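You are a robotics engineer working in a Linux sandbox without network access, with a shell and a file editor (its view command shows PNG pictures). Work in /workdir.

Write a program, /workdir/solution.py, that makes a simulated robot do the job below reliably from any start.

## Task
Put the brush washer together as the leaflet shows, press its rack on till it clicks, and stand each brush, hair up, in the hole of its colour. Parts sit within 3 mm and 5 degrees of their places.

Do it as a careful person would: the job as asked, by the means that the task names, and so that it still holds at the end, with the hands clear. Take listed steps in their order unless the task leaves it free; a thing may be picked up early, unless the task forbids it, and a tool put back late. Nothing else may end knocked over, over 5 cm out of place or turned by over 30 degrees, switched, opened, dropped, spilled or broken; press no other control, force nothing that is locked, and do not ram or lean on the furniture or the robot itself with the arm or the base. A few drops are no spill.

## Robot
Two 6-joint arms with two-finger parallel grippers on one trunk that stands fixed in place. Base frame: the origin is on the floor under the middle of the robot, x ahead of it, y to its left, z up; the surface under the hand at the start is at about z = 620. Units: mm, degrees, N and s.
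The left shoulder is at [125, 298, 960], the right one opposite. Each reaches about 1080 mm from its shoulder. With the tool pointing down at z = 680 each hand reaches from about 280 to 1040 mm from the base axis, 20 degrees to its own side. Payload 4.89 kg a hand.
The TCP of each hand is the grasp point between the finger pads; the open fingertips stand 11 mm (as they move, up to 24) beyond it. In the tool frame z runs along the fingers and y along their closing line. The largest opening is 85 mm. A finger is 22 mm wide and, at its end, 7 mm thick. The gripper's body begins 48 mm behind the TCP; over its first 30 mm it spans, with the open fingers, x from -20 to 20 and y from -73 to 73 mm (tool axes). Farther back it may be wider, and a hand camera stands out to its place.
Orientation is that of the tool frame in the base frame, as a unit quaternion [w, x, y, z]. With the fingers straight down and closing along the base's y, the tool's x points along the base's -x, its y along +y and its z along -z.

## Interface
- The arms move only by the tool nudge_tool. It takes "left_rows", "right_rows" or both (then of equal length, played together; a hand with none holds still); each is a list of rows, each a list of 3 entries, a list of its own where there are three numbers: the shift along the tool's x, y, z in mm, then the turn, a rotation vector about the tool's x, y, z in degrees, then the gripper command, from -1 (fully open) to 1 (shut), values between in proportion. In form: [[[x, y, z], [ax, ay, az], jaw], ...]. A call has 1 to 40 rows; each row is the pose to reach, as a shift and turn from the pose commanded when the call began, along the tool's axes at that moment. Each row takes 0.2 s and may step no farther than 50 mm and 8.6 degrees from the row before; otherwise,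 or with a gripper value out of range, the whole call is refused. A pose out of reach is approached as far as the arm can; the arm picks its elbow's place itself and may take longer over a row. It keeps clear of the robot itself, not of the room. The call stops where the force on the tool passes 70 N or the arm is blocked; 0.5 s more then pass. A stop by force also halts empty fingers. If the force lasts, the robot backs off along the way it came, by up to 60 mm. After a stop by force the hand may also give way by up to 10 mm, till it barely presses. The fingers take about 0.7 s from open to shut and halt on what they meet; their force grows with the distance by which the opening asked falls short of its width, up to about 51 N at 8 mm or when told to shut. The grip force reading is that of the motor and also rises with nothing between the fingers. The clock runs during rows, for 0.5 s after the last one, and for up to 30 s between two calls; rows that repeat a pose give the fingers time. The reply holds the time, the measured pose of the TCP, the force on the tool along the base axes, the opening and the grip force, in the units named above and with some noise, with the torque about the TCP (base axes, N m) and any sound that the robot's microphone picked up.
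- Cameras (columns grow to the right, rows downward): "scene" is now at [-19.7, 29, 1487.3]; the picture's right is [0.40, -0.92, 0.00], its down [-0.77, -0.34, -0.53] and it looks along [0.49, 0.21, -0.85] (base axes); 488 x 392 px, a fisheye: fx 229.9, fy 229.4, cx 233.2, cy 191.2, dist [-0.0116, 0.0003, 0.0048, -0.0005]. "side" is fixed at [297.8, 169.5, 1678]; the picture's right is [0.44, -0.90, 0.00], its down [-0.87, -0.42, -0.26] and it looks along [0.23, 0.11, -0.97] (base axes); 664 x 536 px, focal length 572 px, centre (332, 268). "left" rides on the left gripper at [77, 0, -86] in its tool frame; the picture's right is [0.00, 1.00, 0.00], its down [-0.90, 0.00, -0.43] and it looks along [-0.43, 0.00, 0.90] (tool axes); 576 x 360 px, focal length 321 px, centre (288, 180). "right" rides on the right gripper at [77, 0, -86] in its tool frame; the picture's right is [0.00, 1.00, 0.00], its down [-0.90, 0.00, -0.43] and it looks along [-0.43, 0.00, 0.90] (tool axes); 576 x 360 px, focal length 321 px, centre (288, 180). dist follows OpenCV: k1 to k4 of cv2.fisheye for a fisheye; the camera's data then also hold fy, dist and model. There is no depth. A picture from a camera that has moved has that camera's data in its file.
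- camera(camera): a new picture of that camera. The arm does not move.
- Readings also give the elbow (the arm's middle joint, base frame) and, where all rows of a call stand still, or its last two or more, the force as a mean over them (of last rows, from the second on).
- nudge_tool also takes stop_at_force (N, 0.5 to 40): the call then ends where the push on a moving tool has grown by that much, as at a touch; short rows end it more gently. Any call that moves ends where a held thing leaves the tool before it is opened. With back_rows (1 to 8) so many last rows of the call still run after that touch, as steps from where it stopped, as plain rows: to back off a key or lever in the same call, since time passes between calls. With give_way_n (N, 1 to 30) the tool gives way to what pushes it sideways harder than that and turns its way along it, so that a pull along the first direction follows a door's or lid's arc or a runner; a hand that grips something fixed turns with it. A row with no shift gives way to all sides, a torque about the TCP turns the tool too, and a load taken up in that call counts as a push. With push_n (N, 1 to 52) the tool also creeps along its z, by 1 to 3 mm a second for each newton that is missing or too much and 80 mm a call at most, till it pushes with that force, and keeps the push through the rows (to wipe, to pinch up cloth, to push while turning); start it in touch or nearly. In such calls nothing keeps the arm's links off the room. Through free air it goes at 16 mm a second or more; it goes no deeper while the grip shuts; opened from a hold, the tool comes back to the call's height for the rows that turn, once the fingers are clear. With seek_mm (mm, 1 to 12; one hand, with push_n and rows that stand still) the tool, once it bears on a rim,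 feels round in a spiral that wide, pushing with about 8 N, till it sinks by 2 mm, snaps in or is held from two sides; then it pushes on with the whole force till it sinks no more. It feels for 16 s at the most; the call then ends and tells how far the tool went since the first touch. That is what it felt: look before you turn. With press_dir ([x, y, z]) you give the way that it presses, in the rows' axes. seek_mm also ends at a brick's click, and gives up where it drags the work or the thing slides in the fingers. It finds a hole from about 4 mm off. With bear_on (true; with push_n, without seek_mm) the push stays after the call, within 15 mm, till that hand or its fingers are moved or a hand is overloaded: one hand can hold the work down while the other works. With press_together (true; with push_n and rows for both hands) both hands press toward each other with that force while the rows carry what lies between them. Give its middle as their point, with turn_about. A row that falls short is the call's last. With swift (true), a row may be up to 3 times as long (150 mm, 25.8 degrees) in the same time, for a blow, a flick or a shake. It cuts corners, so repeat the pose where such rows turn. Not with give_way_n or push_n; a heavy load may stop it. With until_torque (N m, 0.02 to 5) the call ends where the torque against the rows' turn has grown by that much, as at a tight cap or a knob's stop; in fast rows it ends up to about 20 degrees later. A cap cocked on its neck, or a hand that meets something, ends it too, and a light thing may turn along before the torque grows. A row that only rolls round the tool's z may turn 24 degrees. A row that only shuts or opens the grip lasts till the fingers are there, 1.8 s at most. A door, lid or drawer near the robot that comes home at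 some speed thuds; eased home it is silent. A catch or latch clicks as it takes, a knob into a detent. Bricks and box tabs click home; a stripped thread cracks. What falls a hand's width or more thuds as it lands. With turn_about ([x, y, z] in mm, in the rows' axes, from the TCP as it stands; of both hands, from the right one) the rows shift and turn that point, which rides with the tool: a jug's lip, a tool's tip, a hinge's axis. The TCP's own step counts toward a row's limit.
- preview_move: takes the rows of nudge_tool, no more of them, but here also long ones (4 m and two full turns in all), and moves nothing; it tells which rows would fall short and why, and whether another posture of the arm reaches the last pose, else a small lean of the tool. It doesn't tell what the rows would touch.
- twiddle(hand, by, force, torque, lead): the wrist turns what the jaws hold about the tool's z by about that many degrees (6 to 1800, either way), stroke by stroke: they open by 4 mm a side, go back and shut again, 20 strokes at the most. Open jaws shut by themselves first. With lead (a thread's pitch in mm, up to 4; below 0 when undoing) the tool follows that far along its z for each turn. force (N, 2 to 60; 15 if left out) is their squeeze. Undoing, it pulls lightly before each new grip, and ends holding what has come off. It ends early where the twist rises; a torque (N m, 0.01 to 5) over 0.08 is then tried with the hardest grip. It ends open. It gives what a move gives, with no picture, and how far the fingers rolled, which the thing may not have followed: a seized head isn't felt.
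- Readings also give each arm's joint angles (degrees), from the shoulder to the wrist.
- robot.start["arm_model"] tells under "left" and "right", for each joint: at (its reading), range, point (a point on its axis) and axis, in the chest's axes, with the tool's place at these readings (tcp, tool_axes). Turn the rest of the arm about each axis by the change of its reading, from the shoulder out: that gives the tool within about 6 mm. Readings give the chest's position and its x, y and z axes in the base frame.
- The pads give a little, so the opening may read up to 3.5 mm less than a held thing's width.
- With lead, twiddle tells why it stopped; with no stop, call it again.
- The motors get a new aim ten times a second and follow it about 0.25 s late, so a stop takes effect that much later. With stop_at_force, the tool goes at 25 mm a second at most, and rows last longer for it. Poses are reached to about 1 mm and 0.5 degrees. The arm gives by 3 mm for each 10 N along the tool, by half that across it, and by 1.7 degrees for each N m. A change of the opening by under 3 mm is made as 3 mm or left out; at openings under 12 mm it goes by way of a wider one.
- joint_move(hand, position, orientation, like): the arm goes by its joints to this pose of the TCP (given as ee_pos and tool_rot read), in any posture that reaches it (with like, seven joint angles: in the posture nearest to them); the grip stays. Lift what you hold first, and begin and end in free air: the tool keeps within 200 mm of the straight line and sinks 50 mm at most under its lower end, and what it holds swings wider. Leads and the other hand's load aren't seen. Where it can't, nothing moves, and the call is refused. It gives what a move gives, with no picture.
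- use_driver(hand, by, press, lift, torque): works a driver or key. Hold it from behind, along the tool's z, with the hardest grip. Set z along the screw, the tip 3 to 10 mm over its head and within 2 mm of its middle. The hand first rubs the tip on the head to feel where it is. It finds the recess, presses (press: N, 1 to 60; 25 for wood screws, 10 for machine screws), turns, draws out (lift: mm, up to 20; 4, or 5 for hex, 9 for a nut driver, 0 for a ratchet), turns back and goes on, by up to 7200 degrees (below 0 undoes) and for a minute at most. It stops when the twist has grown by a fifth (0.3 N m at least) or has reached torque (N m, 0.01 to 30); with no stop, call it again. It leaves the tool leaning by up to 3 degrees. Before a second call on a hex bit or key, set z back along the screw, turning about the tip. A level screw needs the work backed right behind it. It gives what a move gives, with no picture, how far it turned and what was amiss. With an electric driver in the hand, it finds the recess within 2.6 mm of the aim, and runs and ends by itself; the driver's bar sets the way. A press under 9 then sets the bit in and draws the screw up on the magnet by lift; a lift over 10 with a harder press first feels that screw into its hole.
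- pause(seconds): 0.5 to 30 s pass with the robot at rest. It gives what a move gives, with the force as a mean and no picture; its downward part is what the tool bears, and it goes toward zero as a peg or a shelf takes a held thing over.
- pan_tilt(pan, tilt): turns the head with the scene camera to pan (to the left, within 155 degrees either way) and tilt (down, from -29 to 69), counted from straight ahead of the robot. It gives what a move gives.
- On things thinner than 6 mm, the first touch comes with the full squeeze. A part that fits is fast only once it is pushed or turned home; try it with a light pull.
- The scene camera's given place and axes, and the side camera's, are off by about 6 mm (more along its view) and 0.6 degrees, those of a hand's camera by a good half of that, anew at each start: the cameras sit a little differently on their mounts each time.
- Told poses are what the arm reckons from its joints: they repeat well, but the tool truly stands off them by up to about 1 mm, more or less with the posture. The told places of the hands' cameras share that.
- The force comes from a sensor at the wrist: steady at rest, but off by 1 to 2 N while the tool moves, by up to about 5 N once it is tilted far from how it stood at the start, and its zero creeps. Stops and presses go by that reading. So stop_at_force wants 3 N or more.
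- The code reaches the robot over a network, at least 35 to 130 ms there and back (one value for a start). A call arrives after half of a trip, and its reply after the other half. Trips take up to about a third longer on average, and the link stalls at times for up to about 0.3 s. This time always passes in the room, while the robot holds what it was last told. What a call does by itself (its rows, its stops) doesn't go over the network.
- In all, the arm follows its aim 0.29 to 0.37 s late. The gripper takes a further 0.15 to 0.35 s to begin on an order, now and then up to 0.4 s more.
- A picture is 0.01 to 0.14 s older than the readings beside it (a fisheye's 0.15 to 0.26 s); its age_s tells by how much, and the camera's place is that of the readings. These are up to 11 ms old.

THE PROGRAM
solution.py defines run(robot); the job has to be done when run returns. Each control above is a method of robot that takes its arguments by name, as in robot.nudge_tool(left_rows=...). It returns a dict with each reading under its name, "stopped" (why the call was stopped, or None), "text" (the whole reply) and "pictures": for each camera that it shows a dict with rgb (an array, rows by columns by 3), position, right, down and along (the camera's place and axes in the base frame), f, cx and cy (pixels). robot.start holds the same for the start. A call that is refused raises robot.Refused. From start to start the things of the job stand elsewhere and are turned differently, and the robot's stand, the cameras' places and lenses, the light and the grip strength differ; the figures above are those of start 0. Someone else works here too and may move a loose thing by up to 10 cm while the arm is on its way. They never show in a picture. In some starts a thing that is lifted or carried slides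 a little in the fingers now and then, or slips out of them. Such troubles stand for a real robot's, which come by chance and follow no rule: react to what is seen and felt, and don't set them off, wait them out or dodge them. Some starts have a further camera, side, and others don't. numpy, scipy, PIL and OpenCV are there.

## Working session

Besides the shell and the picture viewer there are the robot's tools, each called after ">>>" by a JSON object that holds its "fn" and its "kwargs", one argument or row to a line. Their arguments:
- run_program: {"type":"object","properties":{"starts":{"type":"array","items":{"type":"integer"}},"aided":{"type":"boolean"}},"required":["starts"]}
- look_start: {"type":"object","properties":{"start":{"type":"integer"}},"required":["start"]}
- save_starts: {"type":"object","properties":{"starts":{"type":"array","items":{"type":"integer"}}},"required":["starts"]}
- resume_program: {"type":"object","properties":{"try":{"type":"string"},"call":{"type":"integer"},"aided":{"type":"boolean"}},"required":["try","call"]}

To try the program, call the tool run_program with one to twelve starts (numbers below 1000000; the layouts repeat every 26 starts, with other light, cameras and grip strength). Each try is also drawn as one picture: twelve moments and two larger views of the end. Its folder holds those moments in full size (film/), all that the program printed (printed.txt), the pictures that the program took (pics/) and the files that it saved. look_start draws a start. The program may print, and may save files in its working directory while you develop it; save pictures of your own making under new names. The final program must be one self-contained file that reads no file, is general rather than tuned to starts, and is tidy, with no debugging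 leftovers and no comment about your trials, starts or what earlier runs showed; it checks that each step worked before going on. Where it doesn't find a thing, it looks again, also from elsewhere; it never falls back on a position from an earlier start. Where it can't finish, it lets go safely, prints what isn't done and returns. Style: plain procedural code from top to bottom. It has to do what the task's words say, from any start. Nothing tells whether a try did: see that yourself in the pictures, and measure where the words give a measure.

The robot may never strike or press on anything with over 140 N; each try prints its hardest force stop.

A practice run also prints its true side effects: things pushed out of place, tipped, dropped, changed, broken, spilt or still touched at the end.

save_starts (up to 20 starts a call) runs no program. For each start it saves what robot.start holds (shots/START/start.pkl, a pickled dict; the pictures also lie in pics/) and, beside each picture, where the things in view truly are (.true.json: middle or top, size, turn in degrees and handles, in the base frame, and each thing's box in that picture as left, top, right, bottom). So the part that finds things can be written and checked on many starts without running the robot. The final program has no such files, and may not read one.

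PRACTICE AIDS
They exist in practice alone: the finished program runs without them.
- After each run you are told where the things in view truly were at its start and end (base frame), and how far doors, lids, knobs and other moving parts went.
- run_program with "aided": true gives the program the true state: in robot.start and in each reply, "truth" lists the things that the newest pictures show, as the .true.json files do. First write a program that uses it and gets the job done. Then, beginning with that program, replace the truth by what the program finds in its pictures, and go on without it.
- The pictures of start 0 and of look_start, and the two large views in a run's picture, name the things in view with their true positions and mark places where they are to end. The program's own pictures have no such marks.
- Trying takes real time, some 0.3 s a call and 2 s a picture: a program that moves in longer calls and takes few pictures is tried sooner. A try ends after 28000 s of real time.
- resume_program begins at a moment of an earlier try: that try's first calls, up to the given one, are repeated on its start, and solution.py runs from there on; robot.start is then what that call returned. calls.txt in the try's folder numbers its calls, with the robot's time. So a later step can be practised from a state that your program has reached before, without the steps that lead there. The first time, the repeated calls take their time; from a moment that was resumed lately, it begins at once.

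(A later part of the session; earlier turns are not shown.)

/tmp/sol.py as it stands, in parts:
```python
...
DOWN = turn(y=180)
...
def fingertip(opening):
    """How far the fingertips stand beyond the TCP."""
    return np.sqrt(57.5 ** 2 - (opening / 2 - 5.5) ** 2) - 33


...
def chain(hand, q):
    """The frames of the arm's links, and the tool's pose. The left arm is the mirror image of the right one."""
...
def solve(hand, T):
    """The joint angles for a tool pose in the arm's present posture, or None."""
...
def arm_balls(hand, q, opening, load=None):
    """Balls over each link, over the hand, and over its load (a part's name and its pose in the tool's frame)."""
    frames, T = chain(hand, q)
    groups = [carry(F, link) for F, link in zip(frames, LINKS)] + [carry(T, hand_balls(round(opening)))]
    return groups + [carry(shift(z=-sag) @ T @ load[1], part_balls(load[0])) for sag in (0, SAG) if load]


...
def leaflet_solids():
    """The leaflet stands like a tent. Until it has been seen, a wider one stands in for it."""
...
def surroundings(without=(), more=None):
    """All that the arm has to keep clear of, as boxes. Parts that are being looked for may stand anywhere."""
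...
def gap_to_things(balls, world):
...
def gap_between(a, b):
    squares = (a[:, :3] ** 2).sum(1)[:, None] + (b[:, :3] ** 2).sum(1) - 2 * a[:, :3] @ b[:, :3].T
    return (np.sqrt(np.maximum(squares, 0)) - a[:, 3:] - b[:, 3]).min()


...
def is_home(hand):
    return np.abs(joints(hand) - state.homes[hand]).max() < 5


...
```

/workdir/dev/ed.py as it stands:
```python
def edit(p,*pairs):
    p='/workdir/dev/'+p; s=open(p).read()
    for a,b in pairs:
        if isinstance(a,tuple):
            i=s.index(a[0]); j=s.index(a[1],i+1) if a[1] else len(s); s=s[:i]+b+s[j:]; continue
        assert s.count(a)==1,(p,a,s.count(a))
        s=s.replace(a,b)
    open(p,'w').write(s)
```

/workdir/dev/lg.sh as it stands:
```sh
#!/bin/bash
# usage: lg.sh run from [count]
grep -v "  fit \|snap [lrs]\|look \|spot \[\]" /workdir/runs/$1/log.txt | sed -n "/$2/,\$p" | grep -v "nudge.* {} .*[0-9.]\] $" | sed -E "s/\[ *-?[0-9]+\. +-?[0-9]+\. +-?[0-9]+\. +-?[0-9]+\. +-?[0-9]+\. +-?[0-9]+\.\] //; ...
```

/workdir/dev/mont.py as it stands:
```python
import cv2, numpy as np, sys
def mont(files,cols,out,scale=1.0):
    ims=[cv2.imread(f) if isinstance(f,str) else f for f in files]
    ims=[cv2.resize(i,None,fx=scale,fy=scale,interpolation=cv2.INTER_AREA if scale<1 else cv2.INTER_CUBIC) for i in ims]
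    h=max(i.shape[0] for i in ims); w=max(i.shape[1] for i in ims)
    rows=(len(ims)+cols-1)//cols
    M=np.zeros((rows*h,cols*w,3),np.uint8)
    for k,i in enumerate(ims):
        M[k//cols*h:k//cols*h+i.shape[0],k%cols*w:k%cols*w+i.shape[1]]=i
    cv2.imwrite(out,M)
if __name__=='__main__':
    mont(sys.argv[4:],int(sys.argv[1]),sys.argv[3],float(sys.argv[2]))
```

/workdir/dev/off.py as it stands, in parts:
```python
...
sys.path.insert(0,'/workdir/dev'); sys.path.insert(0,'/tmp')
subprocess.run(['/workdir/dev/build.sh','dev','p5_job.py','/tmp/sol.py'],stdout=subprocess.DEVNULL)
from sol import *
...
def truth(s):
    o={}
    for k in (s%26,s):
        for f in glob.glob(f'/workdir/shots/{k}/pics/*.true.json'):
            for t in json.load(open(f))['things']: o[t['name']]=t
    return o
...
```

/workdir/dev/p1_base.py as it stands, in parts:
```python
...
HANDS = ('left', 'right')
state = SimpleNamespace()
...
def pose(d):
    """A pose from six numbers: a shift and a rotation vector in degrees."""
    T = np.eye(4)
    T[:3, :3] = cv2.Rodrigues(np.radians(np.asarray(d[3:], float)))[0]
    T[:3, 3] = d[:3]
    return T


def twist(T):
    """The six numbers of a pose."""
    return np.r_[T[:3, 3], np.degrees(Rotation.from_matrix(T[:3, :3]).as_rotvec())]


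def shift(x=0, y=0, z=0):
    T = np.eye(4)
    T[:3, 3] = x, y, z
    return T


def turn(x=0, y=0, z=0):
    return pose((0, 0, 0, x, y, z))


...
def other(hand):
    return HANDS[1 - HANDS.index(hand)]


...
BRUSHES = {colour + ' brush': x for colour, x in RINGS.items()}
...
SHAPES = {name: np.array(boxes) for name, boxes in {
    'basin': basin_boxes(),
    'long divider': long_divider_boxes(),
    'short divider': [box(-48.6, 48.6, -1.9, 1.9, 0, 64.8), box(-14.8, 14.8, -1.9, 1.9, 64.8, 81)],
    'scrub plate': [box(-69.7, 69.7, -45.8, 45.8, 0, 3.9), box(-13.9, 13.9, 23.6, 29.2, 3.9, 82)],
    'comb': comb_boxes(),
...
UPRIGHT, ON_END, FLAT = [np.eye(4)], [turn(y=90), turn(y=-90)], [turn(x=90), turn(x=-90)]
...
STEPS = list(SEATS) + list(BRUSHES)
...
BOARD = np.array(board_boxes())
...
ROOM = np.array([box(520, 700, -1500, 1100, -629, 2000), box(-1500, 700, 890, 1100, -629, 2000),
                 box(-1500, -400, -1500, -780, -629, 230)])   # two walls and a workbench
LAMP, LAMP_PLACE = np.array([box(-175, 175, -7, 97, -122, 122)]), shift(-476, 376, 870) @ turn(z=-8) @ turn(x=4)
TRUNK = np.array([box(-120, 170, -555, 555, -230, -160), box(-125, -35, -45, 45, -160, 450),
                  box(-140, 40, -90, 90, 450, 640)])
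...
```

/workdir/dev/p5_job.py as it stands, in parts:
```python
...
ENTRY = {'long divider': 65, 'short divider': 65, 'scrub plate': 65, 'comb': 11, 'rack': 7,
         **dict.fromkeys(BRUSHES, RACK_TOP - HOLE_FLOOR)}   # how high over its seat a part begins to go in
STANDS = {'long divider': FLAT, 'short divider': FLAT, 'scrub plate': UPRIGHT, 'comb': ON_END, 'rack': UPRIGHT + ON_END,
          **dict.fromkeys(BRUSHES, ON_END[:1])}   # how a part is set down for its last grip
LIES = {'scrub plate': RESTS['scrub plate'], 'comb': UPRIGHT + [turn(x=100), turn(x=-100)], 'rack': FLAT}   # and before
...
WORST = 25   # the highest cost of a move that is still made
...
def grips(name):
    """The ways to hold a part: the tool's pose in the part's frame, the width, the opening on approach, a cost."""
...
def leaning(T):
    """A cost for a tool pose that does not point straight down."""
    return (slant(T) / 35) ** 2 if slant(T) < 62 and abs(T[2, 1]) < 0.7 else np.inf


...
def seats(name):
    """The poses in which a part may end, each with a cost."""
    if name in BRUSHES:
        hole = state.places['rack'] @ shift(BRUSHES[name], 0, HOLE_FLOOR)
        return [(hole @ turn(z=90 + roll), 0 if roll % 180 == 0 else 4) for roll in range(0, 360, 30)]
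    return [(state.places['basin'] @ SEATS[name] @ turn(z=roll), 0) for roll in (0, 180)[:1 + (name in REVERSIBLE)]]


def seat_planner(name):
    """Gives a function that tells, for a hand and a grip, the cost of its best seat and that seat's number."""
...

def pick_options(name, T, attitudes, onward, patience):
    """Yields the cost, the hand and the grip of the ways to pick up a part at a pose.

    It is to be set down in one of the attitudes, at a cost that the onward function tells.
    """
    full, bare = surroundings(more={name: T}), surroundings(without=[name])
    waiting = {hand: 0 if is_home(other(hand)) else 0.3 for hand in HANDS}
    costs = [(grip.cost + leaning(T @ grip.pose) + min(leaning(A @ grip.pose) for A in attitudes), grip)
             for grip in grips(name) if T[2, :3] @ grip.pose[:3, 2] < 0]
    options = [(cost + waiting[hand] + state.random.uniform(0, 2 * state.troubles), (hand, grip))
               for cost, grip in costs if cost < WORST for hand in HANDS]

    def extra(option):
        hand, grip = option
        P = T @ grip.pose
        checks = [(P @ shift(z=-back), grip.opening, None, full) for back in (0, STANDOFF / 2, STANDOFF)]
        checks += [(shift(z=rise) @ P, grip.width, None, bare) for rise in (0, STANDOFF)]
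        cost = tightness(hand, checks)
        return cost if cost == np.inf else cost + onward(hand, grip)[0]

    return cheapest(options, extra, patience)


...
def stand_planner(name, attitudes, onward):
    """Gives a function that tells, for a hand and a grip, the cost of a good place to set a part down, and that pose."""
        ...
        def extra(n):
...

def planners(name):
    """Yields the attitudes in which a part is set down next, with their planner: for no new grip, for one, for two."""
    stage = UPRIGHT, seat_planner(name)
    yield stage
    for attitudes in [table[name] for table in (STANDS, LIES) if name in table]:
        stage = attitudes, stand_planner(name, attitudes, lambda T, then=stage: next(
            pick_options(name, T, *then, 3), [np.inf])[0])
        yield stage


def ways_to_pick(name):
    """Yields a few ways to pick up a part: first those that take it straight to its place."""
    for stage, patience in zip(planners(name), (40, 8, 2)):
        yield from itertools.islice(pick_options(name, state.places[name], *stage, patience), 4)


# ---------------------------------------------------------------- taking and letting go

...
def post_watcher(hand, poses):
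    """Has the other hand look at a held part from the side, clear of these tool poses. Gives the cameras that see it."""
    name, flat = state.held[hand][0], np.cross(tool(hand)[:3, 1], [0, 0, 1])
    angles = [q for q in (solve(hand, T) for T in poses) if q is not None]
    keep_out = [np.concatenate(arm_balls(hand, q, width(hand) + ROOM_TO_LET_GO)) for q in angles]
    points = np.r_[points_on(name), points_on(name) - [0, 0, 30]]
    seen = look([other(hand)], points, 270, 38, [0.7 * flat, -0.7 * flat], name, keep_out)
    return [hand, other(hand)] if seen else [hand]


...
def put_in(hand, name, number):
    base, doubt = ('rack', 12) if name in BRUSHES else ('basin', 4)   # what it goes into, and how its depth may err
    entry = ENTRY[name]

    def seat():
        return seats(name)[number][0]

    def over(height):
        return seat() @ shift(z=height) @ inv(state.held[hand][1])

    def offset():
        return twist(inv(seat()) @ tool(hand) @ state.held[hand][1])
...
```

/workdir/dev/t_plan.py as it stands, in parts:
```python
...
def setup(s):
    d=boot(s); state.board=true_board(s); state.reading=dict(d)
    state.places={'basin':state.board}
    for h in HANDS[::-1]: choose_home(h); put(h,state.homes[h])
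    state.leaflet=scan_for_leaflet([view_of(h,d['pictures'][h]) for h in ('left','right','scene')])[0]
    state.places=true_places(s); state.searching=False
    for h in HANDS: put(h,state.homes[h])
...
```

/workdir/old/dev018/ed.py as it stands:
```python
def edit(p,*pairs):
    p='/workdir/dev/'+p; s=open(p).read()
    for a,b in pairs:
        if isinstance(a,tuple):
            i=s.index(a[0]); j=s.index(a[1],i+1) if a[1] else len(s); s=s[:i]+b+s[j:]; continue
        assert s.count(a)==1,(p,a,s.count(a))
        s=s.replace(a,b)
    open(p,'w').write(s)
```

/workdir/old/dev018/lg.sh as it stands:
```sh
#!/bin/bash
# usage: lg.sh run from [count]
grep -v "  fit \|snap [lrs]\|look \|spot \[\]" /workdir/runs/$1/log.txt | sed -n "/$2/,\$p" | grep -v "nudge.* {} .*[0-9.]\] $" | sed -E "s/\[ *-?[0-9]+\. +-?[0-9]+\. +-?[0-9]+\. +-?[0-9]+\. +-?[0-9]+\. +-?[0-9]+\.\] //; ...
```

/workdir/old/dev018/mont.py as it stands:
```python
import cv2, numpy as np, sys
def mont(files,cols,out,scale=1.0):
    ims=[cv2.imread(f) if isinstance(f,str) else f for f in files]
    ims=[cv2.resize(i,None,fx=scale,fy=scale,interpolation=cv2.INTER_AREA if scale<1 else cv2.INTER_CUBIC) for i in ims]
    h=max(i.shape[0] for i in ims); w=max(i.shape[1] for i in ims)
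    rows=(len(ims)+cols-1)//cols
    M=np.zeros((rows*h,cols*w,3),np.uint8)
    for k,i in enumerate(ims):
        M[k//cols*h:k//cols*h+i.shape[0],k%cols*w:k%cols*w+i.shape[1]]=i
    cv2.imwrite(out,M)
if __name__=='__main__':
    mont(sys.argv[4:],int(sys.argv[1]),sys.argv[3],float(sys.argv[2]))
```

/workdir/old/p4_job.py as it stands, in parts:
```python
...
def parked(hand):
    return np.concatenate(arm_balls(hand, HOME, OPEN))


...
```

View /workdir/runs/018_start16/film.png

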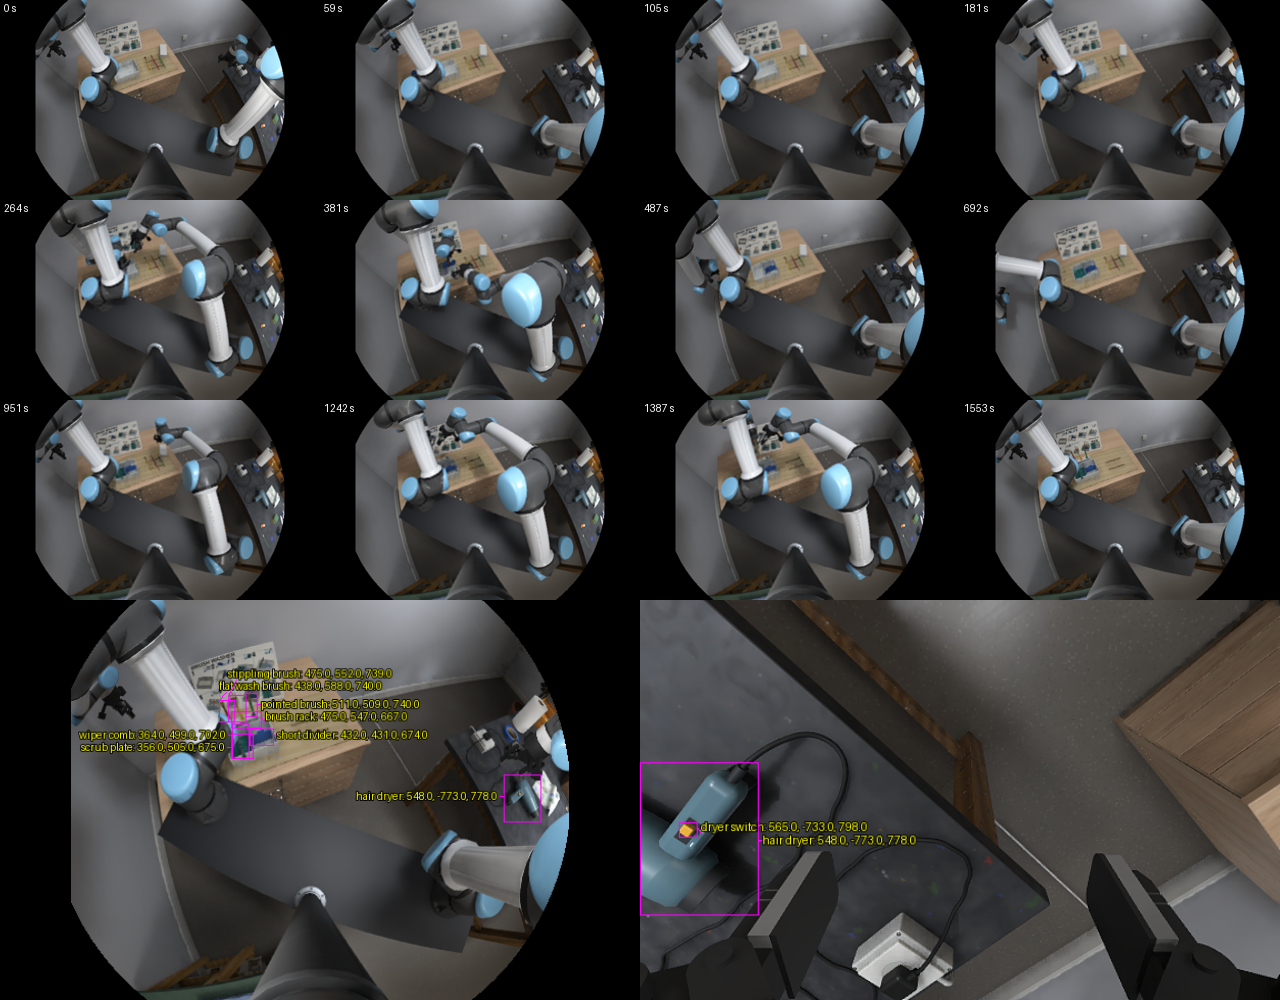

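```bash
cd /workdir; dev/lg.sh 018_start0 "^ 317.3 c126 offset" 16 200 | grep -v "^[0-9. ]*c[0-9]* nudge.*[0-9] $"; grep "would meet\|out of reach" runs/018*/log.txt | cut -c1-520; f(){ grep "  fit " runs/$1/log.txt | grep " $2 " | grep "$3" | head -1 | awk -v r=$1 '{printf "runs/%s/f%03d.jpg", r, $4}'; }; python3 dev/mont.py 1 0.8 /tmp/a.png $(f 018_start0 c105 short) $(f 018_start0 c112 short)
```

```text
 317.3 c126 offset [ 0.14 0.44 70.08 0.08 0.77 0.3 ]
 318.9 c127 offset [-0.37 -0.21 67.97 -0.16 0.2 0.22]
 325.2 c129 down [ 0.49 0.42 2.97 0.08 -0.37 -0.27]
 327.6 c130 nudge left 10 F6 off 4.80 0.20 [-0.5 0.2 0.8] 4.00 stopped in row 9
 327.6 c130 seated [ 0.26 0.73 0.77 0.08 -0.04 -0.19]
 333.0 c136 washer basin 0.94 286.23
 333.0 c136 left short divider 0.96 44.90
 333.0 c136 seated? short divider [ 1.2 0.99 0.32 0.31 -0.55 -0.2 ]
 333.0 c136 ===== scrub plate
 333.0 c136 seated? scrub plate [ 35.91 354.52 -6.32 0.31 -0.03 -81.19]
 360.1 c142 inspect scrub plate 1 0.99 [ 7.44 408.54 0.34 -0.43 -0.56 -81.43]
 369.4 c145 inspect scrub plate 2 0.96 [ 7.3 408.3 0.34 0.04 -0.23 -81.25]
 369.4 c145 seated? scrub plate [ 36.76 354.8 -5.91 -0.04 -0.31 -81.2 ]
runs/018_start16/log.txt: 628.1 c220 nudge left 10 {'stop_at_force': 6} off 17.00 0.30 [ 0.1 -2.9  0.7] 48.30 [-145.   47.  146.  169.   48.   77.] left hand out of reach, approached as far as the arm can: row 7 (row 7: the arm would meet the robot's body; short by 3.0 mm and 0.0 degrees)
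runs/018_start16/log.txt: 629.9 c221 nudge left 38 {'stop_at_force': 4} off 26.30 0.30 [ 0.4 -2.8  0.8] 48.30 [-145.   47.  146.  169.   48.   77.] left hand out of reach, approached as far as the arm can: row 5 (row 5: the arm would meet the robot's body; short by 3.0 mm and 0.0 degrees)
runs/018_start16/log.txt: 702.4 c239 nudge left 10 {'stop_at_force': 6} off 12.70 0.20 [ 0.1 -2.9  1. ] 39.10 [-148.   47.  146.  166.   50. -106.] left hand out of reach, approached as far as the arm can: row 8 (row 8: the arm would meet the robot's body; short by 3.0 mm and 0.0 degrees)
runs/018_start16/log.txt: 704.2 c240 nudge left 30 {'stop_at_force': 4} off 20.10 0.20 [ 0.5 -2.7  1.4] 39.10 [-148.   47.  146.  166.   50. -106.] left hand out of reach, approached as far as the arm can: row 5 (row 5: the arm would meet the robot's body; short by 3.0 mm and 0.0 degrees)
```

View /tmp/a.png

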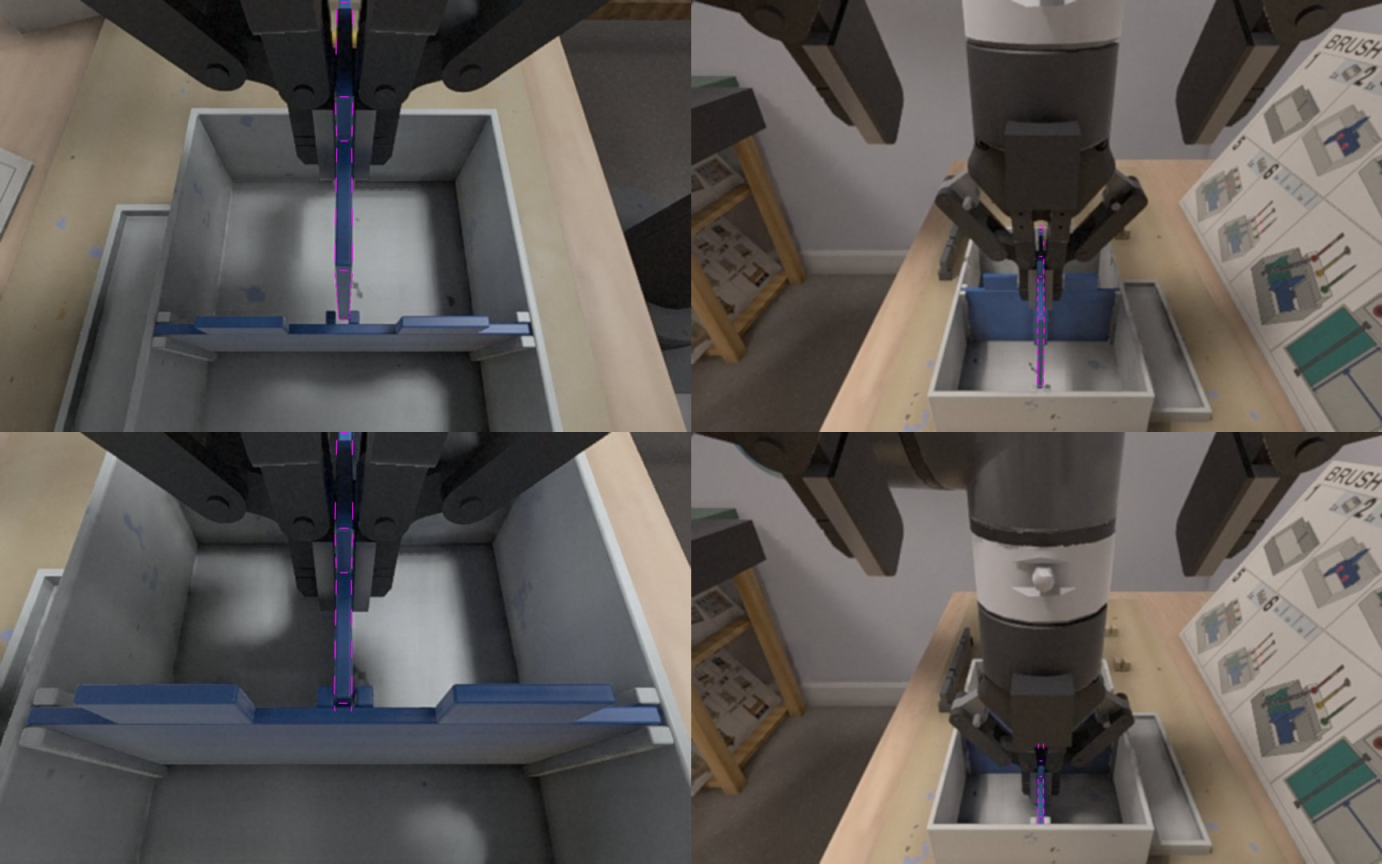

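```bash
cd /workdir; python3 - <<'EOF'
import sys; sys.path.insert(0,'/workdir/dev')
from ed import edit
edit('p5_job.py',
("[0.7 * flat, -0.7 * flat]","[flat, -flat]"),
("""    base, doubt = ('rack', 12) if name in BRUSHES else ('basin', 4)   # what it goes into, and how its depth may err
    entry = ENTRY[name]
""","""    base, entry = 'rack' if name in BRUSHES else 'basin', ENTRY[name]
    doubt = 12 if entry > 30 else 4   # a part that seems to stop within this of its seat is let go and then looked at
"""))
EOF
cat > /tmp/a.py <<'EOF'
import sys; sys.path.insert(0,'/workdir/dev')
from t_plan import *
setup(16)
fr=np.array([inv(state.chest@shift(*b.mean(0))) for b in TRUNK]); W=(fr[:,:3].reshape(-1,4).T,(TRUNK[:,1]-TRUNK[:,0])/2)
for q in ([-145,47,146,169,48,77],[-148,47,146,166,50,-106]):
    g=arm_balls('left',np.array(q,float),48)
    print(q,chain('left',np.array(q,float))[1][:3,3],'trunk',[round(gap_to_things(b,W)) for b in g],'base',[round(gap_between(b,g[0])) for b in g[2:]],'upper',[round(gap_between(b,g[1][:-2])) for b in g[3:]],'fore',round(gap_between(g[5],g[2])))
EOF
python3 /tmp/a.py; (python3 dev/t_plan.py 0 2 4 6 8 10 12 14 16 18 20 22 24 > /tmp/p1.txt & python3 dev/t_plan.py 1 3 5 7 9 11 13 15 17 19 21 23 25 > /tmp/p2.txt; wait); cat /tmp/p1.txt /tmp/p2.txt | sort -n | cut -c1-290
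```

```text
[-145, 47, 146, 169, 48, 77] [ 31.84 801.06 662.93] trunk [-42, 150, 18, 70, 105, 149] base [101, 111, 222, 239] upper [99, 201, 245] fore 119
[-148, 47, 146, 166, 50, -106] [ 19.84 786.66 657.32] trunk [-42, 150, 18, 67, 96, 120] base [101, 111, 219, 233] upper [99, 203, 244] fore 118
Still running in the background as job /tmp/bash_jobs.1000/a1b9c66511ed (pid 5912).
```

```bash
cat /tmp/p1.txt /tmp/p2.txt | sort -n | cut -c1-290; ps aux | grep t_plan | head -3
```

```text
0 homes 00 lim107 1s | lon l 1.2(0/0 w4) | sho l 1.2(0/0 w4) | scr l 1.7(0/0 w28) | com l 3.3(0/0 w8) | rac l+ 16.3(35/54 w62) 30s | red r 6.1(44/45 w10) | yel l 6.1(44/45 w10) | gre r 6.1(44/45 w10)
1 homes 40 lim0 2s | lon r 1.5(0/0 w4) | sho r 1.2(0/0 w4) | scr r 5.6(36/36 w28) | com r 3.1(0/0 w8) | rac r+ 16.8(35/54 w62) 24s | red r 6.1(44/45 w10) | yel r 6.1(44/45 w10) | gre r 6.1(44/45 w10)
2 homes 40 lim0 2s | lon r 1.4(8/8 w4) | sho r 1.2(0/0 w4) | scr r 1.7(0/0 w28) | com r 3.4(0/0 w8) | rac r+ 16.7(35/54 w62) 18s | red r 6.1(44/45 w10) | yel r 6.1(44/45 w10) | gre r 6.1(44/45 w10)
3 homes 30 lim0 1s | lon r 1.2(0/0 w4) | sho r 1.2(0/0 w4) | scr r 3.1(18/18 w28) | com r 3.1(0/0 w8) | rac r+ 17.9(35/54 w62) 11s | red r 6.1(44/45 w10) | yel r 6.1(44/45 w10) | gre r 6.1(44/45 w10)
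4 homes 30 lim0 2s | lon r 1.5(0/0 w4) | sho r 1.2(0/0 w4) | scr r 10.6(45/45 w28) | com r 3.1(0/0 w8) | rac r+ 16.5(35/54 w62) 22s | red r 6.1(44/45 w10) | yel r 6.1(44/45 w10) | gre r 6.1(44/45 w10)
5 homes 30 lim0 1s | lon r 1.3(0/0 w4) | sho r 1.2(0/0 w4) | scr r 1.7(0/0 w28) | com r 3.3(0/0 w8) | rac r+ 16.7(35/54 w62) 18s | red r 6.1(44/45 w10) | yel r 6.1(44/45 w10) | gre r 6.1(44/45 w10)
6 homes 30 lim0 2s | lon r 1.5(0/0 w4) | sho r 1.2(0/0 w4) | scr r 5.4(18/18 w6) | com r 3.2(0/0 w8) | rac r+ 17.0(35/54 w62) 16s | red r 6.1(44/45 w10) | yel r 6.1(44/45 w10) | gre r 6.1(44/45 w10)
7 homes 10 lim107 1s | lon l 1.2(0/0 w4) | sho l 1.2(0/0 w4) | scr l 1.6(0/0 w28) | com l 3.1(0/0 w8) | rac r+ 16.6(36/53 w62) 10s | red r 8.0(35/54 w10) | yel r 7.1(35/54 w10) | gre r 6.2(44/45 w10)
8 homes 30 lim0 2s | lon r 3.2(26/26 w4) | sho r 1.7(9/9 w4) | scrub plate NONE | com r 3.6(0/0 w8) | rac r+ 21.1(36/53 w62) 166s | red r 6.1(44/45 w10) | yel r 6.1(44/45 w10) | gre r 6.1(44/45 w10)
9 homes 40 lim0 2s | lon r 1.3(0/0 w4) | sho r 1.2(0/0 w4) | scr r 1.6(0/0 w28) | com r 3.1(0/0 w8) | rac r+ 16.8(35/54 w62) 18s | red r 6.1(44/45 w10) | yel r 6.1(44/45 w10) | gre r 6.1(44/45 w10)
10 homes 00 lim107 1s | lon l 1.2(0/0 w4) | sho l 1.3(0/0 w4) | scr l 1.6(0/0 w28) | com l 3.4(0/0 w8) | rac r+ 16.3(35/54 w62) 36s | red r 6.1(44/45 w10) | yel l 6.1(44/45 w10) | gre r 6.1(44/45 w10)
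11 homes 30 lim0 1s | lon r 1.3(0/0 w4) | sho r 1.2(0/0 w4) | scr r 2.9(18/18 w28) | com r 3.1(0/0 w8) | rac r+ 16.5(35/54 w62) 24s | red r 6.1(44/45 w10) | yel r 6.1(44/45 w10) | gre r 6.1(44/45 w10)
12 homes 30 lim0 2s | lon r 1.4(8/8 w4) | sho r 1.2(0/0 w4) | scr r 3.0(18/18 w28) | com r 3.1(0/0 w8) | rac r+ 16.8(35/54 w62) 17s | red r 6.1(44/45 w10) | yel r 6.1(44/45 w10) | gre r 6.1(44/45 w10)
13 homes 10 lim107 1s | lon l 1.2(0/0 w4) | sho l 1.2(0/0 w4) | scr l 1.6(0/0 w28) | com l 3.3(0/0 w8) | rac r+ 15.9(35/54 w62) 29s | red r 8.0(35/54 w10) | yel r 7.1(35/54 w10) | gre r 6.2(44/45 w10)
14 homes 30 lim0 2s | lon r 3.2(26/26 w4) | sho r 1.7(9/9 w4) | scrub plate NONE | com r 4.1(0/0 w8) | rac r++ 26.7(0/0 w62) 198s | red r 6.1(44/45 w10) | yel r 6.1(44/45 w10) | gre r 6.1(44/45 w10)
15 homes 00 lim107 1s | lon l 1.2(0/0 w4) | sho l 1.2(0/0 w4) | scr l 1.7(0/0 w28) | com l 3.2(0/0 w8) | rac l+ 23.1(44/45 w62) 28s | red r 6.1(44/45 w10) | yel l 6.1(44/45 w10) | gre r 6.1(44/45 w10)
16 homes 20 lim107 1s | lon l 1.7(8/8 w4) | sho l 2.1(8/8 w4) | scr l 2.7(0/0 w28) | com l 4.4(0/0 w8) | rac l+ 16.8(35/54 w62) 17s | red l 6.2(44/45 w10) | yel l 6.3(44/45 w10) | gre l 6.1(35/54 w10)
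17 homes 20 lim107 1s | lon l 1.7(8/8 w4) | sho l 2.1(8/8 w4) | scr l 2.7(0/0 w28) | comb NONE 5s | rac l+ 16.8(35/54 w62) 17s | red l 5.9(35/54 w10) | yel l 6.3(44/45 w10) | gre l 6.1(35/54 w10)
18 homes 00 lim107 1s | lon l 1.2(0/0 w4) | sho l 1.2(0/0 w4) | scr l 1.6(0/0 w28) | com l 3.3(0/0 w8) | rac l+ 16.5(35/54 w62) 27s | red r 6.1(44/45 w10) | yel l 6.1(44/45 w10) | gre r 6.1(44/45 w10)
19 homes 20 lim107 1s | lon l 1.7(8/8 w4) | sho l 2.1(8/8 w4) | scr l 4.9(8/8 w6) | comb NONE 6s | rac l+ 17.8(35/54 w62) 23s | red l 5.9(35/54 w10) | yel l 5.9(35/54 w10) | gre l 6.1(35/54 w10)
21 homes 30 lim0 2s | lon r 1.5(0/0 w4) | sho r 1.2(0/0 w4) | scr r 5.9(26/26 w6) | com r 3.6(0/0 w8) | rac r+ 16.7(44/45 w62) 14s | red r 6.1(44/45 w10) | yel r 6.1(44/45 w10) | gre r 6.1(44/45 w10)
23 homes 10 lim107 1s | lon l 1.2(0/0 w4) | sho l 1.2(0/0 w4) | scr l 1.6(0/0 w28) | com l 3.1(0/0 w8) | rac r+ 16.0(35/54 w62) 27s | red r 8.0(35/54 w10) | yel r 7.1(35/54 w10) | gre r 6.2(44/45 w10)
25 homes 30 lim0 2s | lon r 1.3(0/0 w4) | sho r 1.2(0/0 w4) | scr r 3.0(18/18 w28) | com r+ 22.1(45/44 w30) 6s | rac r+ 16.6(35/54 w62) 15s | red r 6.1(44/45 w10) | yel r 6.1(44/45 w10) | gre r 6.1(44/45 w10)
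agent     5964  0.0  0.0   4320  2700 ?        S    18:49   0:00 grep t_plan
```

```bash
cd /workdir; cat /tmp/p1.txt | tail -3 | cut -c1-290; cat > /tmp/a.py <<'EOF'
import sys; sys.path.insert(0,'/workdir/dev')
from t_plan import *
for s in (16,17,19,20,8,14):
    t=truth(s); print(s,{k:(t[k]['centre'],t[k]['yaw'],t[k].get('tilt')) for k in ('wiper comb','brush rack','scrub plate','brush basin') if k in t})
mont([f'/workdir/shots/{s}/pics/'+sorted(os.listdir(f'/workdir/shots/{s}/pics'))[0].split('_')[0]+f'_{c}.png' for s in (17,19) for c in ('scene','left')],2,'/tmp/a.png',1.0)
EOF
python3 /tmp/a.py
```

```text
14 homes 30 lim0 2s | lon r 3.2(26/26 w4) | sho r 1.7(9/9 w4) | scrub plate NONE | com r 4.1(0/0 w8) | rac r++ 26.7(0/0 w62) 198s | red r 6.1(44/45 w10) | yel r 6.1(44/45 w10) | gre r 6.1(44/45 w10)
16 homes 20 lim107 1s | lon l 1.7(8/8 w4) | sho l 2.1(8/8 w4) | scr l 2.7(0/0 w28) | com l 4.4(0/0 w8) | rac l+ 16.8(35/54 w62) 17s | red l 6.2(44/45 w10) | yel l 6.3(44/45 w10) | gre l 6.1(35/54 w10)
18 homes 00 lim107 1s | lon l 1.2(0/0 w4) | sho l 1.2(0/0 w4) | scr l 1.6(0/0 w28) | com l 3.3(0/0 w8) | rac l+ 16.5(35/54 w62) 27s | red r 6.1(44/45 w10) | yel l 6.1(44/45 w10) | gre r 6.1(44/45 w10)
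16 {'wiper comb': ([78.0, 785.0, 640.0], 132.0, 3), 'brush rack': ([755.0, 254.0, 646.0], 22.0, 90), 'scrub plate': ([167.0, 770.0, 670.0], -45.0, 0)}
17 {'wiper comb': ([262.0, 538.0, 644.0], -46.0, 0), 'brush rack': ([664.0, 420.0, 646.0], -39.0, 90), 'scrub plate': ([174.0, 815.0, 670.0], -9.0, 0)}
19 {'wiper comb': ([228.0, 479.0, 644.0], 46.0, 0), 'brush rack': ([785.0, 381.0, 643.0], -27.0, 83), 'scrub plate': ([68.0, 710.0, 670.0], -53.0, 0)}
20 {'wiper comb': ([574.0, 155.0, 644.0], -96.0, 0), 'brush rack': ([789.0, -339.0, 646.0], -148.0, 90), 'scrub plate': ([623.0, 385.0, 670.0], -157.0, 0), 'brush basin': ([638.0, 0.0, 664.0], -90.0, 0)}
8 {'wiper comb': ([501.0, 170.0, 635.0], -3.0, 0), 'brush rack': ([787.0, -356.0, 646.0], -150.0, 90), 'scrub plate': ([758.0, 473.0, 670.0], 122.0, 0), 'brush basin': ([688.0, 50.0, 664.0], -90.0, 0)}
14 {'wiper comb': ([605.0, 204.0, 644.0], 100.0, 0), 'brush rack': ([850.0, -280.0, 646.0], 0.0, 90), 'scrub plate': ([754.0, 464.0, 670.0], 144.0, 0), 'brush basin': ([688.0, 50.0, 664.0], -90.0, 0)}
```

View /tmp/a.png

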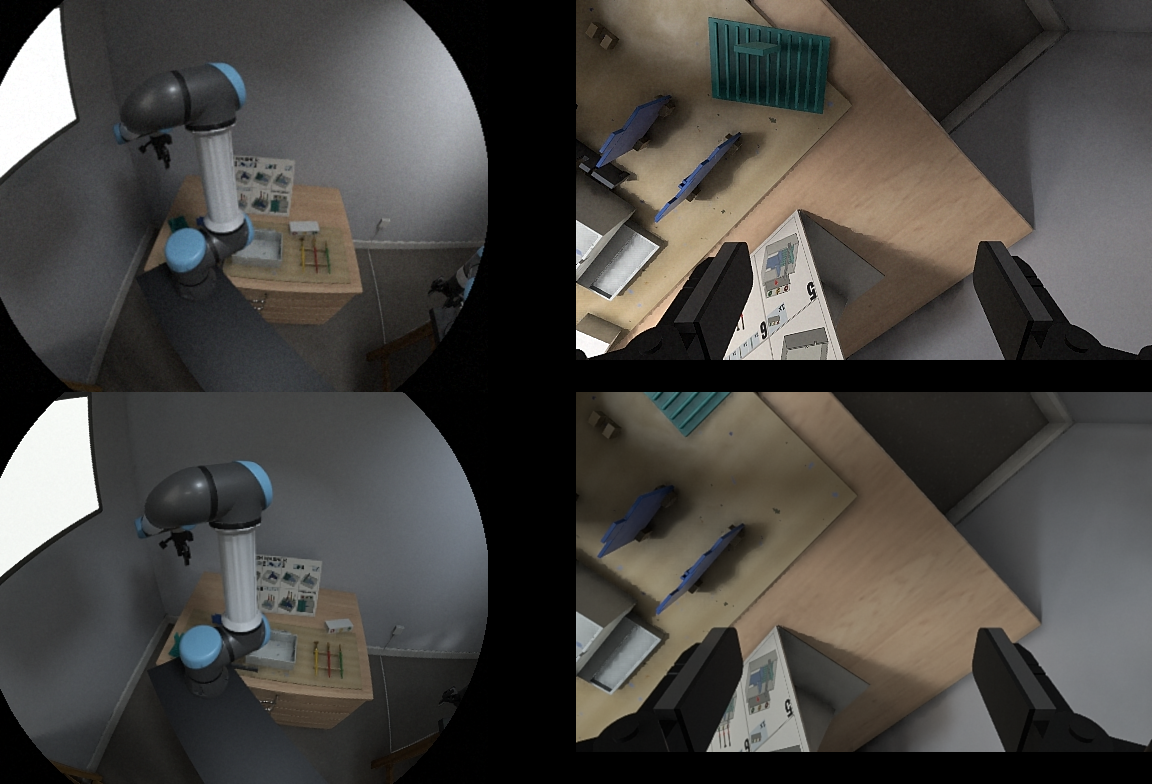

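```bash
cd /workdir; kill -- -$(cat /tmp/bash_jobs.1000/a1b9c66511ed/pid); cat > dev/why.py <<'EOF'
import sys; sys.path.insert(0,'/workdir/dev')
from t_plan import *
from collections import Counter
def solids_named(without=(),more=None):
    places={n:T for n,T in {**state.places,**(more or {})}.items() if n not in without}
    S={'board':[(state.board,BOARD)],'room':[(state.board,ROOM)],'lamp':[(state.board@LAMP_PLACE,LAMP)],'trunk':[(state.chest,TRUNK)],'leaflet':leaflet_solids(),**{n:[(T,SHAPES[n])] for n,T in places.items()}}
    o={}
    for k,sl in S.items():
        fr=np.array([inv(T@shift(*b.mean(0))) for T,bs in sl for b in bs]); o[k]=(fr[:,:3].reshape(-1,4).T,np.concatenate([(bs[:,1]-bs[:,0])/2 for _,bs in sl]))
    return o
def why(hand,T,opening,W):
    q=solve(hand,T)
    if q is None: return -999,'ik'
    g=arm_balls(hand,q,opening); base,upper,fore,*outer=g; names=['upper','fore','w1','w2','hand']; parts=[upper[2:],fore,*outer]
    c=[(gap_to_things(b,w),n+'-'+k) for n,b in zip(names,parts) for k,w in W.items()]
    c+=[(gap_between(np.concatenate(parts),state.parked[other(hand)]),'neighbour'),(gap_between(np.concatenate(outer),np.r_[base,upper[:-2]])+5,'self-base'),(gap_between(outer[2],fore)+10,'hand-fore')]
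    return min(c)
EOF
cat > /tmp/a.py <<'EOF'
from why import *
for s in (20,14):
    setup(s)
    for n in STEPS[:4]: state.places[n]=seats(n)[0][0]
    S=seats('rack')[0][0]; W=solids_named(more={'rack':S}); T=state.places['rack']; W0=solids_named()
    print(s,'seat')
    for ang in (-54,-45,-36,36,45,54):
        for flip in (0,180):
            G=shift(0,0,48)@DOWN@turn(y=ang)@shift(z=11-fingertip(34))@turn(z=flip); g,w=why('right',S@G,43,W); print('  ',ang,flip,'%.0f'%g,w,end=';')
    print('\n pick',twist(inv(state.board)@T))
    for ang in (-54,-45,-36,0,36,45,54):
        for flip in (0,180):
            G=shift(0,0,31)@turn(x=-90*np.sign(T[2,1]))@DOWN@turn(y=ang)@shift(z=7-fingertip(62))@turn(z=flip); g,w=why('right',T@G,71,W0); print('  ',ang,flip,'%.0f'%g,w,end=';')
    print()
EOF
cd dev; PYTHONPATH=/workdir/dev python3 /tmp/a.py
```

```text
Traceback (most recent call last):
  File "/tmp/a.py", line 1, in <module>
    from why import *
  File "/workdir/dev/why.py", line 2, in <module>
    from t_plan import *
  File "/workdir/dev/t_plan.py", line 2, in <module>
    from off import *
  File "/workdir/dev/off.py", line 5, in <module>
    from sol import *
  File "/tmp/sol.py", line 13, in <module>
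    import cv2
ModuleNotFoundError: No module named 'cv2'
```

```bash
cd /workdir; cp /tmp/a.py dev/a.py; python3 dev/a.py
```

```text
20 seat
   -54 0 -999 ik;   -54 180 -999 ik;   -45 0 -8 hand-comb;   -45 180 -8 hand-comb;   -36 0 -2 hand-comb;   -36 180 -2 hand-comb;   36 0 0 hand-basin;   36 180 0 hand-basin;   45 0 -1 hand-basin;   45 180 -1 hand-basin;   54 0 -4 hand-basin;   54 180 -4 hand-basin;
 pick [ 167.43 -365.29   17.     31.3  -109.16 -109.16]
   -54 0 -999 ik;   -54 180 -999 ik;   -45 0 -999 ik;   -45 180 -999 ik;   -36 0 -43 w2-leaflet;   -36 180 -43 w2-leaflet;   0 0 4 hand-rack;   0 180 4 hand-rack;   36 0 4 hand-rack;   36 180 4 hand-rack;   45 0 3 hand-rack;   45 180 -0 hand-board;   54 0 -2 hand-rack;   54 180 -22 hand-board;
14 seat
   -54 0 -999 ik;   -54 180 -999 ik;   -45 0 -999 ik;   -45 180 -999 ik;   -36 0 -999 ik;   -36 180 -999 ik;   36 0 0 hand-basin;   36 180 0 hand-basin;   45 0 -1 hand-basin;   45 180 -1 hand-basin;   54 0 -4 hand-basin;   54 180 -4 hand-basin;
 pick [ 162. -299.   17.   90.    0.    0.]
   -54 0 -34 hand-green brush;   -54 180 -999 ik;   -45 0 -24 hand-green brush;   -45 180 -999 ik;   -36 0 -3 hand-green brush;   -36 180 -999 ik;   0 0 4 hand-rack;   0 180 -999 ik;   36 0 -999 ik;   36 180 -999 ik;   45 0 -999 ik;   45 180 -999 ik;   54 0 -999 ik;   54 180 -999 ik;
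```

```bash
cd /workdir; python3 - <<'EOF'
import sys; sys.path.insert(0,'/workdir/dev')
from ed import edit
edit('p5_job.py',
(("def planners(name):","def ways_to_pick("),'''def planners(name):
    """Yields the attitudes in which a part is set down next, with their planner: for no new grip, for one, for two."""
    def leads_on(attitude, later, onward):
        return any(onward(hand, grip)[0] < np.inf for _, grip in suitable_grips(name, attitude, later) for hand in HANDS)

    stage = UPRIGHT, seat_planner(name)
    for table in (STANDS, LIES):
        yield stage
        attitudes = [attitude for attitude in table.get(name, []) if leads_on(attitude, *stage)]
        if not attitudes:
            return
        stage = attitudes, stand_planner(name, attitudes, lambda T, then=stage: next(
            pick_options(name, T, *then, 3), [np.inf])[0])
    yield stage


'''),
(("def pick_options(","    def extra(option):\n        hand, grip = option"),'''def suitable_grips(name, T, attitudes):
    """The grips that suit a part both at a pose and in one of the attitudes, with their costs, the cheapest first."""
    costs = [(grip.cost + leaning(T @ grip.pose) + min(leaning(A @ grip.pose) for A in attitudes), grip)
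             for grip in grips(name) if T[2, :3] @ grip.pose[:3, 2] < 0]
    return sorted((entry for entry in costs if entry[0] < WORST), key=lambda entry: entry[0])


def pick_options(name, T, attitudes, onward, patience):
    """Yields the cost, the hand and the grip of the ways to pick up a part at a pose.

    It is to be set down in one of the attitudes, at a cost that the onward function tells.
    """
    full, bare = surroundings(more={name: T}), surroundings(without=[name])
    waiting = {hand: 0 if is_home(other(hand)) else 0.3 for hand in HANDS}
    options = [(cost + waiting[hand] + state.random.uniform(0, 2 * state.troubles), (hand, grip))
               for cost, grip in suitable_grips(name, T, attitudes) for hand in HANDS]

'''))
EOF
cat > dev/a.py <<'EOF'
from why import *
for s in (17,19):
    setup(s)
    for n in STEPS[:3]: state.places[n]=seats(n)[0][0]
    T=state.places['comb']; W0=solids_named(); print(s,twist(inv(state.board)@T))
    for hand in HANDS:
      for x in (-70,-55,0,55,70):
        print(hand,x,end=':')
        for ang in (-54,-36,-18,0,18,36,54):
            g,w=max(why(hand,T@shift(x,0,13)@DOWN@turn(y=ang)@shift(z=7-fingertip(8))@turn(z=flip),17,W0) for flip in (0,180)); print('  %d: %.0f %s'%(ang,g,w),end=';')
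        print()
EOF
python3 dev/a.py; timeout 250 python3 dev/t_plan.py 20 8 | cut -c1-290 & timeout 250 python3 dev/t_plan.py 14 0 | cut -c1-290; wait
```

```text
17 [-73.31 143.85   0.     0.     0.    -1.  ]
left -70:  -54: -999 ik;  -36: -999 ik;  -18: -999 ik;  0: -999 ik;  18: -999 ik;  36: -11 hand-basin;  54: -13 hand-basin;
left -55:  -54: -999 ik;  -36: -999 ik;  -18: -999 ik;  0: -999 ik;  18: -999 ik;  36: -13 hand-basin;  54: -14 hand-basin;
left 0:  -54: -999 ik;  -36: -999 ik;  -18: -999 ik;  0: -999 ik;  18: -14 hand-basin;  36: -14 hand-basin;  54: -15 hand-basin;
left 55:  -54: -999 ik;  -36: -999 ik;  -18: -999 ik;  0: -15 hand-basin;  18: -14 hand-basin;  36: -14 hand-basin;  54: -14 hand-basin;
left 70:  -54: -999 ik;  -36: -999 ik;  -18: -999 ik;  0: -14 hand-basin;  18: -14 hand-basin;  36: -14 hand-basin;  54: -14 hand-basin;
right -70:  -54: -85 w1-trunk;  -36: -68 hand-trunk;  -18: -60 neighbour;  0: -999 ik;  18: -999 ik;  36: -999 ik;  54: -999 ik;
right -55:  -54: -85 w1-trunk;  -36: -62 neighbour;  -18: -57 neighbour;  0: -999 ik;  18: -999 ik;  36: -999 ik;  54: -999 ik;
right 0:  -54: -84 w1-trunk;  -36: -59 w1-trunk;  -18: -999 ik;  0: -999 ik;  18: -999 ik;  36: -999 ik;  54: -999 ik;
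right 55:  -54: -999 ik;  -36: -999 ik;  -18: -999 ik;  0: -999 ik;  18: -999 ik;  36: -999 ik;  54: -999 ik;
right 70:  -54: -999 ik;  -36: -999 ik;  -18: -999 ik;  0: -999 ik;  18: -999 ik;  36: -999 ik;  54: -999 ik;
19 [-139.07  126.17    0.      0.      0.     91.  ]
left -70:  -54: -15 hand-basin;  -36: -14 hand-basin;  -18: -999 ik;  0: -999 ik;  18: -999 ik;  36: -999 ik;  54: -999 ik;
left -55:  -54: -15 hand-basin;  -36: -14 hand-basin;  -18: -999 ik;  0: -999 ik;  18: -999 ik;  36: -999 ik;  54: -999 ik;
left 0:  -54: -14 hand-basin;  -36: -13 hand-basin;  -18: -999 ik;  0: -999 ik;  18: -999 ik;  36: -999 ik;  54: -999 ik;
left 55:  -54: -11 hand-basin;  -36: -999 ik;  -18: -999 ik;  0: -999 ik;  18: -999 ik;  36: -999 ik;  54: -44 hand-trunk;
left 70:  -54: -5 hand-basin;  -36: -999 ik;  -18: -999 ik;  0: -999 ik;  18: -999 ik;  36: -999 ik;  54: -33 hand-trunk;
right -70:  -54: -15 hand-basin;  -36: -14 hand-basin;  -18: -14 hand-basin;  0: -40 neighbour;  18: -999 ik;  36: -999 ik;  54: -999 ik;
right -55:  -54: -15 hand-basin;  -36: -14 hand-basin;  -18: -14 hand-basin;  0: -47 neighbour;  18: -999 ik;  36: -999 ik;  54: -999 ik;
right 0:  -54: -14 hand-basin;  -36: -13 hand-basin;  -18: -24 neighbour;  0: -55 neighbour;  18: -999 ik;  36: -999 ik;  54: -999 ik;
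right 55:  -54: -11 hand-basin;  -36: -9 hand-comb;  -18: -39 neighbour;  0: -999 ik;  18: -999 ik;  36: -999 ik;  54: -999 ik;
right 70:  -54: -5 hand-basin;  -36: -9 hand-comb;  -18: -37 neighbour;  0: -999 ik;  18: -999 ik;  36: -999 ik;  54: -999 ik;
20 homes 30 lim0 2s | lon r 1.5(0/0 w4) | sho r 1.2(0/0 w4) | scr r 4.2(36/36 w28) | com r 5.8(27/27 w8) 4s | rac r+ 21.1(36/53 w62) 17s | red r 6.1(44/45 w10) | yel r 6.1(44/45 w10) | gre r 6.1(44/45 w10)
8 homes 30 lim0 2s | lon r 3.2(26/26 w4) | sho r 1.7(9/9 w4) | scrub plate NONE 4s | com r 3.6(0/0 w8) | rac r+ 21.1(36/53 w62) 9s | red r 6.1(44/45 w10) | yel r 6.1(44/45 w10) | gre r 6.1(44/45 w10)
14 homes 30 lim0 2s | lon r 3.2(26/26 w4) | sho r 1.7(9/9 w4) | scrub plate NONE 4s | com r 4.1(0/0 w8) | rac r++ 26.7(0/0 w62) 21s | red r 6.1(44/45 w10) | yel r 6.1(44/45 w10) | gre r 6.1(44/45 w10)
0 homes 00 lim107 1s | lon l 1.2(0/0 w4) | sho l 1.2(0/0 w4) | scr l 1.7(0/0 w28) | com l 3.3(0/0 w8) | rac l+ 16.3(35/54 w62) 25s | red r 6.1(44/45 w10) | yel l 6.1(44/45 w10) | gre r 6.1(44/45 w10)
```

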